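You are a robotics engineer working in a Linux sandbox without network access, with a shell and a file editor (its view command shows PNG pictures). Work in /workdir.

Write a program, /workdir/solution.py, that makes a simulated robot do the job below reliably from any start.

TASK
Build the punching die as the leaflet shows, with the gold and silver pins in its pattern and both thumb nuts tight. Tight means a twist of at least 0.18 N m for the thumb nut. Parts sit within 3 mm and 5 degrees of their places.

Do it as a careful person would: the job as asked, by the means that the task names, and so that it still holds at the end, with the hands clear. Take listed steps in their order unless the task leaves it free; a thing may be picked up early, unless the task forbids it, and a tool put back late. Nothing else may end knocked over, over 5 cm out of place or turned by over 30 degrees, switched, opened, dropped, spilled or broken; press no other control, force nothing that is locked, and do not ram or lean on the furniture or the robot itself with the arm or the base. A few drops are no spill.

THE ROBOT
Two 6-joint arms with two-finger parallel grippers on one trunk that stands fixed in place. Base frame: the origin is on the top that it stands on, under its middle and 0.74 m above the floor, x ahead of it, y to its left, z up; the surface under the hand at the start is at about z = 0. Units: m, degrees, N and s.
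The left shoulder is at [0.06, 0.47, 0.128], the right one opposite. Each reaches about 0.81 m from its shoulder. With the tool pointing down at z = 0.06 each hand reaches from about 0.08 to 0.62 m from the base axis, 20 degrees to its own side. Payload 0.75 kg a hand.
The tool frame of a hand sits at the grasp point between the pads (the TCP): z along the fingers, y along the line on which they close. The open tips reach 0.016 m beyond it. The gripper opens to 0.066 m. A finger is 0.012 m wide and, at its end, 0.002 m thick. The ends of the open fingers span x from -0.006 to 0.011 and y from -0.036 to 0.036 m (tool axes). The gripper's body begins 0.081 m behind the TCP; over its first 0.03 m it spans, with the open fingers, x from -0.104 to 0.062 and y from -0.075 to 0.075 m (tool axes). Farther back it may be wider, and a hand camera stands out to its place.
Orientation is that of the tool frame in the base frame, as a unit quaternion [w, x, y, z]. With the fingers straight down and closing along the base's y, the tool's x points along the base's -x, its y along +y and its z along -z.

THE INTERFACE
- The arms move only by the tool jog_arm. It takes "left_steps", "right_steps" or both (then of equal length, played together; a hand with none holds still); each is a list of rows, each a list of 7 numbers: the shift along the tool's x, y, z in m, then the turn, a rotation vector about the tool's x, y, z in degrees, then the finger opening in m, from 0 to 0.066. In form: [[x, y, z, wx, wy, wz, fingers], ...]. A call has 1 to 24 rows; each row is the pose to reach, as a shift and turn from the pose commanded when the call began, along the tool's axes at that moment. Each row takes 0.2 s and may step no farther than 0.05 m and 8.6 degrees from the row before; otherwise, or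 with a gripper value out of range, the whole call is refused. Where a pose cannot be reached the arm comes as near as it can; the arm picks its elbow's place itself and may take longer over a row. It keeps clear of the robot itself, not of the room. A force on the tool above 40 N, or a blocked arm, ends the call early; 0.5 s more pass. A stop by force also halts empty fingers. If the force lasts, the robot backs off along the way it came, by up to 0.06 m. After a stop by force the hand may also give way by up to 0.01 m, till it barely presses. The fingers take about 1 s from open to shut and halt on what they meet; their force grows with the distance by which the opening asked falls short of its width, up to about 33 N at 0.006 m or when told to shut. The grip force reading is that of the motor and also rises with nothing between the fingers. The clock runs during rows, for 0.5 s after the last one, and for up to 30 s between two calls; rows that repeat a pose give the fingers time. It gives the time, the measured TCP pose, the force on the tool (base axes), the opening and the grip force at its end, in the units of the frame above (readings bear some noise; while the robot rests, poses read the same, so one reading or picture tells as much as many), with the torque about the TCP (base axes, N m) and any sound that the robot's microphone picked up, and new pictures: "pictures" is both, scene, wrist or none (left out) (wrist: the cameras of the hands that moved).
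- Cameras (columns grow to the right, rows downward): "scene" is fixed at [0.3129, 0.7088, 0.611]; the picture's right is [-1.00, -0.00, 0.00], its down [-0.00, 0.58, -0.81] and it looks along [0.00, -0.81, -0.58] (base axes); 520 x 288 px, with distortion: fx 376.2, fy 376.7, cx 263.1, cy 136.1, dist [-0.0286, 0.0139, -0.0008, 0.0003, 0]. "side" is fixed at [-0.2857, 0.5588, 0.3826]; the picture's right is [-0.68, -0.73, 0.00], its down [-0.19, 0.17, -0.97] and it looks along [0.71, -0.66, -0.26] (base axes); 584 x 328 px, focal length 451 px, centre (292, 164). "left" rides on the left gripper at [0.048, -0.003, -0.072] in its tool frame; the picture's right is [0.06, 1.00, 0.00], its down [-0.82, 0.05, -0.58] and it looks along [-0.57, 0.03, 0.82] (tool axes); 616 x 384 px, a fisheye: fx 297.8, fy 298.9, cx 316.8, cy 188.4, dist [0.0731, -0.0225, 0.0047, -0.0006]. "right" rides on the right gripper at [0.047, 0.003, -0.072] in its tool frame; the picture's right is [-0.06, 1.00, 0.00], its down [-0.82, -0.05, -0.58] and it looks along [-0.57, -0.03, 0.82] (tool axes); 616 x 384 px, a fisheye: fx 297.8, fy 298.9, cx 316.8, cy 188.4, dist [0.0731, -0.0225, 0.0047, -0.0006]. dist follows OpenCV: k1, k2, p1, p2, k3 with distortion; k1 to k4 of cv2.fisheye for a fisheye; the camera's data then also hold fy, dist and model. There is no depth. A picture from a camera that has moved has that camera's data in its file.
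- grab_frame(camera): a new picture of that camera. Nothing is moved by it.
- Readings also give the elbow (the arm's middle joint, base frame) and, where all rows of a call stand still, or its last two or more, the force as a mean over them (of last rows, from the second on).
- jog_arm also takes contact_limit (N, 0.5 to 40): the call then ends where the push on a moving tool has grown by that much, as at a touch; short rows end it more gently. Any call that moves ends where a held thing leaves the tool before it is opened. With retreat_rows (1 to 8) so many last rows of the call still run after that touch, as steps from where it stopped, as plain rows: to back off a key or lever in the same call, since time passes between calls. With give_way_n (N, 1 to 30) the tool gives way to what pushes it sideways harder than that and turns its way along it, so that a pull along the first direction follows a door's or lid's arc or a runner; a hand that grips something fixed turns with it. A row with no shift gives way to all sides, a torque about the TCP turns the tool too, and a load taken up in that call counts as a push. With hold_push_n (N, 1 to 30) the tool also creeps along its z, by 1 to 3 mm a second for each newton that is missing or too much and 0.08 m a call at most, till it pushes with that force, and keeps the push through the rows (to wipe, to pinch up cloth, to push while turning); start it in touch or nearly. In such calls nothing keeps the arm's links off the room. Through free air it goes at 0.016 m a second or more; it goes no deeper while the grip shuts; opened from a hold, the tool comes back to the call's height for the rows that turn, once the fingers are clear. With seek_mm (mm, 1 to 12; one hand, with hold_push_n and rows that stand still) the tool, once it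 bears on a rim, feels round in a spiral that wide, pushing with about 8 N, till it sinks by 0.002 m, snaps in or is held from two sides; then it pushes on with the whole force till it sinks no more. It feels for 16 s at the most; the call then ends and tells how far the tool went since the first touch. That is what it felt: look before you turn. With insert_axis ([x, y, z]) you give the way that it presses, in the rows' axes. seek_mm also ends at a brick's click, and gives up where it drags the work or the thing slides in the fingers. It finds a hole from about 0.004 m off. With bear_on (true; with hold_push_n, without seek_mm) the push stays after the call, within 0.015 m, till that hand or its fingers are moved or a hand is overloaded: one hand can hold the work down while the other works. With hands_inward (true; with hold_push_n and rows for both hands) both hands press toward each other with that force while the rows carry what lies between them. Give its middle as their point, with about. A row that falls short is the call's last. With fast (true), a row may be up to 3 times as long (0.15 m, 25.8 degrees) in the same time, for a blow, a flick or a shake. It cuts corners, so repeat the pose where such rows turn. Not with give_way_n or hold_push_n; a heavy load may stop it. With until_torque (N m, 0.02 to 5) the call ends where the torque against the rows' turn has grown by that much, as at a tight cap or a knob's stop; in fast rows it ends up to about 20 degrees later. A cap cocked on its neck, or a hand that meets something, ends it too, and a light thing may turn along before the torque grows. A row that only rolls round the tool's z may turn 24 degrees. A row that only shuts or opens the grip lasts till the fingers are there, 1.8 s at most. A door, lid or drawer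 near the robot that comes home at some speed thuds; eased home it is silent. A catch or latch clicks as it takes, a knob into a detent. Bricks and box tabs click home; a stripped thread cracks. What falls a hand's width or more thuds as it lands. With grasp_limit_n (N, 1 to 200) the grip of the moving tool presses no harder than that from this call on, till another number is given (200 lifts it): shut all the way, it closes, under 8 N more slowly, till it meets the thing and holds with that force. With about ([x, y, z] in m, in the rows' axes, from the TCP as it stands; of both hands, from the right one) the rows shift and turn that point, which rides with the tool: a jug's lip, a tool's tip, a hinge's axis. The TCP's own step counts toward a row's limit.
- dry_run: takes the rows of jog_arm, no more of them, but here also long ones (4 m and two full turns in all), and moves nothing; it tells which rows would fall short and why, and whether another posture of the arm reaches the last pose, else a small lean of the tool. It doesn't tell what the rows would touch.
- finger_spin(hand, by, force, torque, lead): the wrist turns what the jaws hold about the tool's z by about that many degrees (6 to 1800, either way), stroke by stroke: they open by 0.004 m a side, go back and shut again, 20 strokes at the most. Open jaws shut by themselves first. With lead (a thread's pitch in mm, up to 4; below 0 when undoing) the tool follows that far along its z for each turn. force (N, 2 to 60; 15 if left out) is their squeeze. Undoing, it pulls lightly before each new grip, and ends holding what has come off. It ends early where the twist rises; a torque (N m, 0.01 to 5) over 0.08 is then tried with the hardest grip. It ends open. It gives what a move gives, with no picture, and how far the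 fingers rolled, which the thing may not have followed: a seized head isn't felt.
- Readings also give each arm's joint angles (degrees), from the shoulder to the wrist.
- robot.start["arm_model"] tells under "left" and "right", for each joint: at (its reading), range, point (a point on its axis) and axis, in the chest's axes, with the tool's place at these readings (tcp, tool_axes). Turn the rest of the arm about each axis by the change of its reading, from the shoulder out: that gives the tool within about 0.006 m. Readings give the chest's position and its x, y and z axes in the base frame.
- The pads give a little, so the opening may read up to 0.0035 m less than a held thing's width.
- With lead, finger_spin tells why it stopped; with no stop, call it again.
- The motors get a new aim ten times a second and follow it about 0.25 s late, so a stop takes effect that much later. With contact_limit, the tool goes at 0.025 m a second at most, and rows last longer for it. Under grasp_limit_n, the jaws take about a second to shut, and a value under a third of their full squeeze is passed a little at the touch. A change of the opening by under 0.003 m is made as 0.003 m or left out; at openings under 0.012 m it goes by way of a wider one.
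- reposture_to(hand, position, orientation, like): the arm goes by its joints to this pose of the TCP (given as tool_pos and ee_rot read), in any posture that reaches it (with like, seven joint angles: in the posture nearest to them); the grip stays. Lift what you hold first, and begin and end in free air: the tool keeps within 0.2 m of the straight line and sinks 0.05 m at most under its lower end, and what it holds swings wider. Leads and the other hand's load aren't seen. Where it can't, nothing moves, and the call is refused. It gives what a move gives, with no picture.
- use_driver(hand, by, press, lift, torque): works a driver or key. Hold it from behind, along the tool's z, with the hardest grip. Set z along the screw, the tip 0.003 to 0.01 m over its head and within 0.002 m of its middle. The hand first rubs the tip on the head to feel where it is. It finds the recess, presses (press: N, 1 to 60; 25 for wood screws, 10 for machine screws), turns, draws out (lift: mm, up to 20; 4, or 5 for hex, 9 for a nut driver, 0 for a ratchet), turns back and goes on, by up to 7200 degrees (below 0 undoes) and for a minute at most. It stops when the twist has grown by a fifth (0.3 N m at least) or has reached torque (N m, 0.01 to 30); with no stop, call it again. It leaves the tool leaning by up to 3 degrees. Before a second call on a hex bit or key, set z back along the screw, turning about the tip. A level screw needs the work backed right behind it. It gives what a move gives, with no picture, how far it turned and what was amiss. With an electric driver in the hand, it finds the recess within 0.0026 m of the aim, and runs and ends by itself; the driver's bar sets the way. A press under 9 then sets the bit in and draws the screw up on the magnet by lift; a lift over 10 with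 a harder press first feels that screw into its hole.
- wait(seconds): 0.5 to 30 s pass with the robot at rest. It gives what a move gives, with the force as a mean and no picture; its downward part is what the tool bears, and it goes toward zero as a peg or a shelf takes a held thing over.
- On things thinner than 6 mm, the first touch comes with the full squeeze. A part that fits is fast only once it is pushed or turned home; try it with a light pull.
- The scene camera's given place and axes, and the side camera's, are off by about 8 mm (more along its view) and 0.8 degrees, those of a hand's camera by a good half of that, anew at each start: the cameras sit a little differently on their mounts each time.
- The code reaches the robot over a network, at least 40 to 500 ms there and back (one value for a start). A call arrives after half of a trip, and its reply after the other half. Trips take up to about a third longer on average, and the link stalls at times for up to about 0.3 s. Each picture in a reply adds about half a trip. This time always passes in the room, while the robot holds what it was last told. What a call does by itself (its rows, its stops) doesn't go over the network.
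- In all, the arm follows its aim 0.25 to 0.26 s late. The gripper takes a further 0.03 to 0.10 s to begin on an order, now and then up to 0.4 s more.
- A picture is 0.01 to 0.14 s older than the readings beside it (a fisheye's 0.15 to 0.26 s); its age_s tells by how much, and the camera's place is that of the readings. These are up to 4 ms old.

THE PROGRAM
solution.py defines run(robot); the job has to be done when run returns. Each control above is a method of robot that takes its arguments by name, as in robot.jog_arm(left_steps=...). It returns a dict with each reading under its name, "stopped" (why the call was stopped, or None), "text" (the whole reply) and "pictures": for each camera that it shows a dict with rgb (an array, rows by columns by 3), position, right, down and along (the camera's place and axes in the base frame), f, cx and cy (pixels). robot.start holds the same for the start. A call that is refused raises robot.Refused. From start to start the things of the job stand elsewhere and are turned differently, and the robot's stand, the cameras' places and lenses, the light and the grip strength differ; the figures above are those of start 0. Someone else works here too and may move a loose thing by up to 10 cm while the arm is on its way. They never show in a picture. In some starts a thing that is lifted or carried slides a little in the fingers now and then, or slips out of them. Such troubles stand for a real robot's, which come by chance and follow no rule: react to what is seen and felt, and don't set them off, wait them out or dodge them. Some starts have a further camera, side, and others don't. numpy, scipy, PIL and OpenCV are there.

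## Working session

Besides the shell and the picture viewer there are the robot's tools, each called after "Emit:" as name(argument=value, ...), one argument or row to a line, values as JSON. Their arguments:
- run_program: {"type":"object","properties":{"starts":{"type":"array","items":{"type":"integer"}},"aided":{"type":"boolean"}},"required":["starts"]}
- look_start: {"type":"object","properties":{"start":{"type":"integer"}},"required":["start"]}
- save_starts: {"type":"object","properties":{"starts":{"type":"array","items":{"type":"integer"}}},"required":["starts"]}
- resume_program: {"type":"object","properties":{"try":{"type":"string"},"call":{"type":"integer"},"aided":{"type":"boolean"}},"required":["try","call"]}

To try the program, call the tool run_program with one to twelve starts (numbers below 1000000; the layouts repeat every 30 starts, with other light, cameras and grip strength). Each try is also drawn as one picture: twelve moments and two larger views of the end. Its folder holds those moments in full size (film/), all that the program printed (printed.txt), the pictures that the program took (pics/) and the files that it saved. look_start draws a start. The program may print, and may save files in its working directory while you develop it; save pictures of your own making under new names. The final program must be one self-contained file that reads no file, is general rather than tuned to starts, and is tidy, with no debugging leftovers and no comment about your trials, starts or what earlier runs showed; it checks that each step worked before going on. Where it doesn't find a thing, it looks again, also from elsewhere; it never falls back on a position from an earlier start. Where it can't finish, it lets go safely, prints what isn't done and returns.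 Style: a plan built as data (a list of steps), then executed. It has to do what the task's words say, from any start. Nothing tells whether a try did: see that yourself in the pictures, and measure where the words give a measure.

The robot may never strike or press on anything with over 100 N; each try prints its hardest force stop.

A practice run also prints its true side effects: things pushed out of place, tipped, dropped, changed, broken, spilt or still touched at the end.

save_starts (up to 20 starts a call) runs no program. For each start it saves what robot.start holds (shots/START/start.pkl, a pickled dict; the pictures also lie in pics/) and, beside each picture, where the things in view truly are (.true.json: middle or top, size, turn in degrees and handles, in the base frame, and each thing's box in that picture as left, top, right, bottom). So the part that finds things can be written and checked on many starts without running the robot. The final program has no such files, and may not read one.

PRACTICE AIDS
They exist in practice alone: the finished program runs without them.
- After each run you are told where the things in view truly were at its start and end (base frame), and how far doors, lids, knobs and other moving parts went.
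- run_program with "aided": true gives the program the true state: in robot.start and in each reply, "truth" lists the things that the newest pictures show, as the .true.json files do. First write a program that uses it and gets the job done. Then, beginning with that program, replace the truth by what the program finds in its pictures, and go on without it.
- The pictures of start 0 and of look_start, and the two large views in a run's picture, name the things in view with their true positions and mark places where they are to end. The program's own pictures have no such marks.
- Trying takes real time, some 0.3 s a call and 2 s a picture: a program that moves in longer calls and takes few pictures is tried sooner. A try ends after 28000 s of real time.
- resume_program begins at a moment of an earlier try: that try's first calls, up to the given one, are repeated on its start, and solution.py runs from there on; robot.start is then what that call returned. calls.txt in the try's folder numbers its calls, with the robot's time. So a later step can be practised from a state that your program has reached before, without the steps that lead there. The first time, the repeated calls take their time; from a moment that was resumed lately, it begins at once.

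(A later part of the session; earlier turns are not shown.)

View /tmp/m1.png

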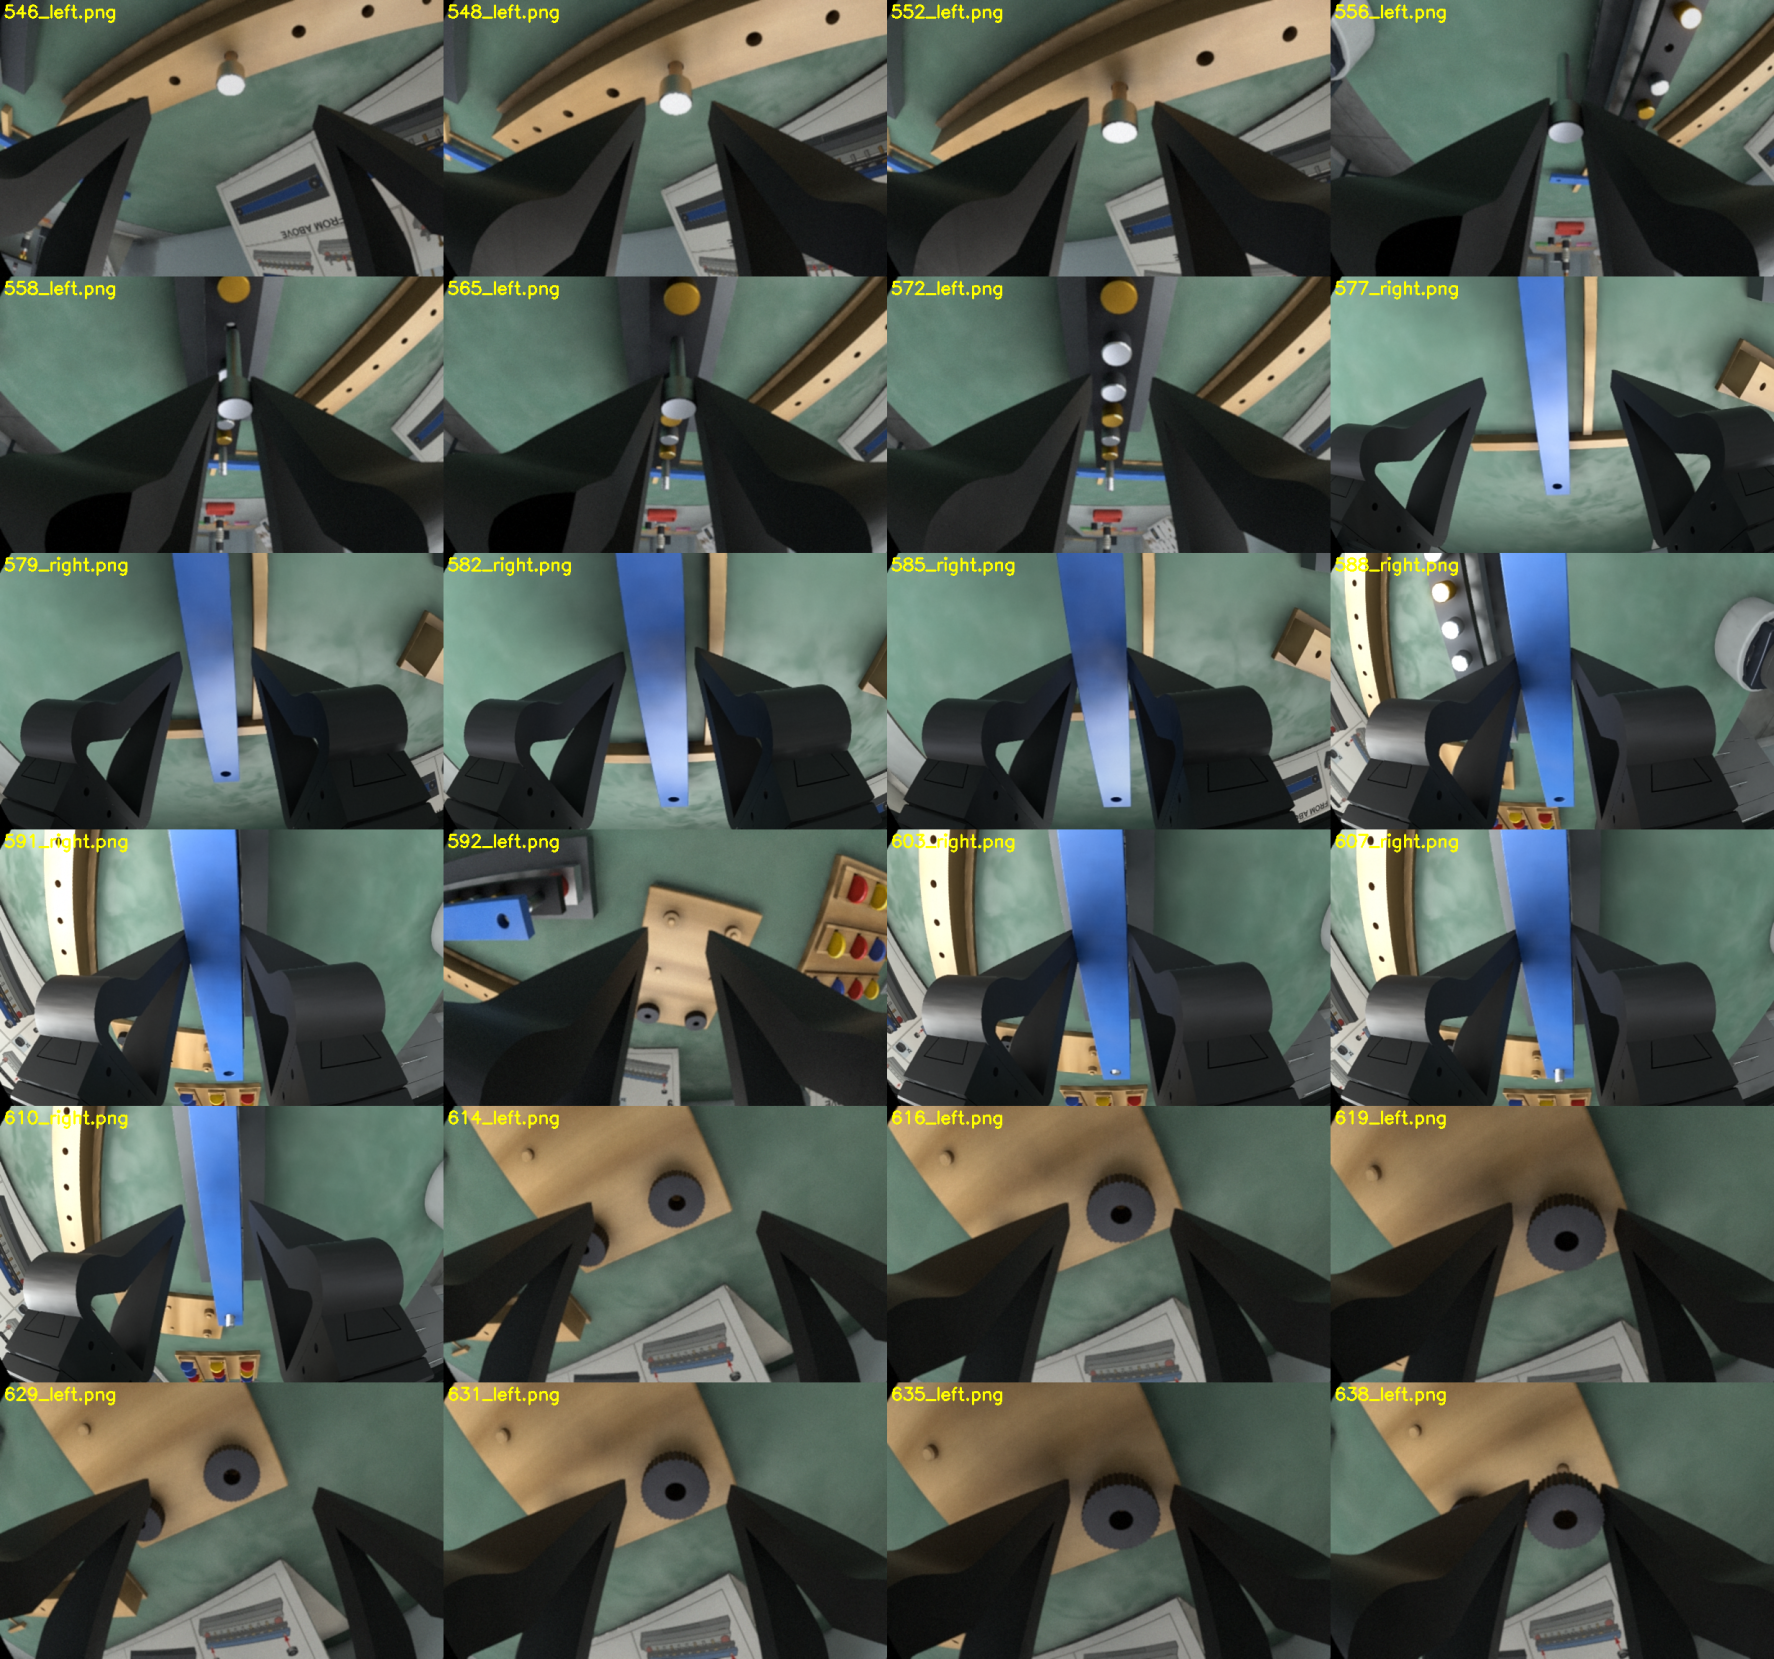

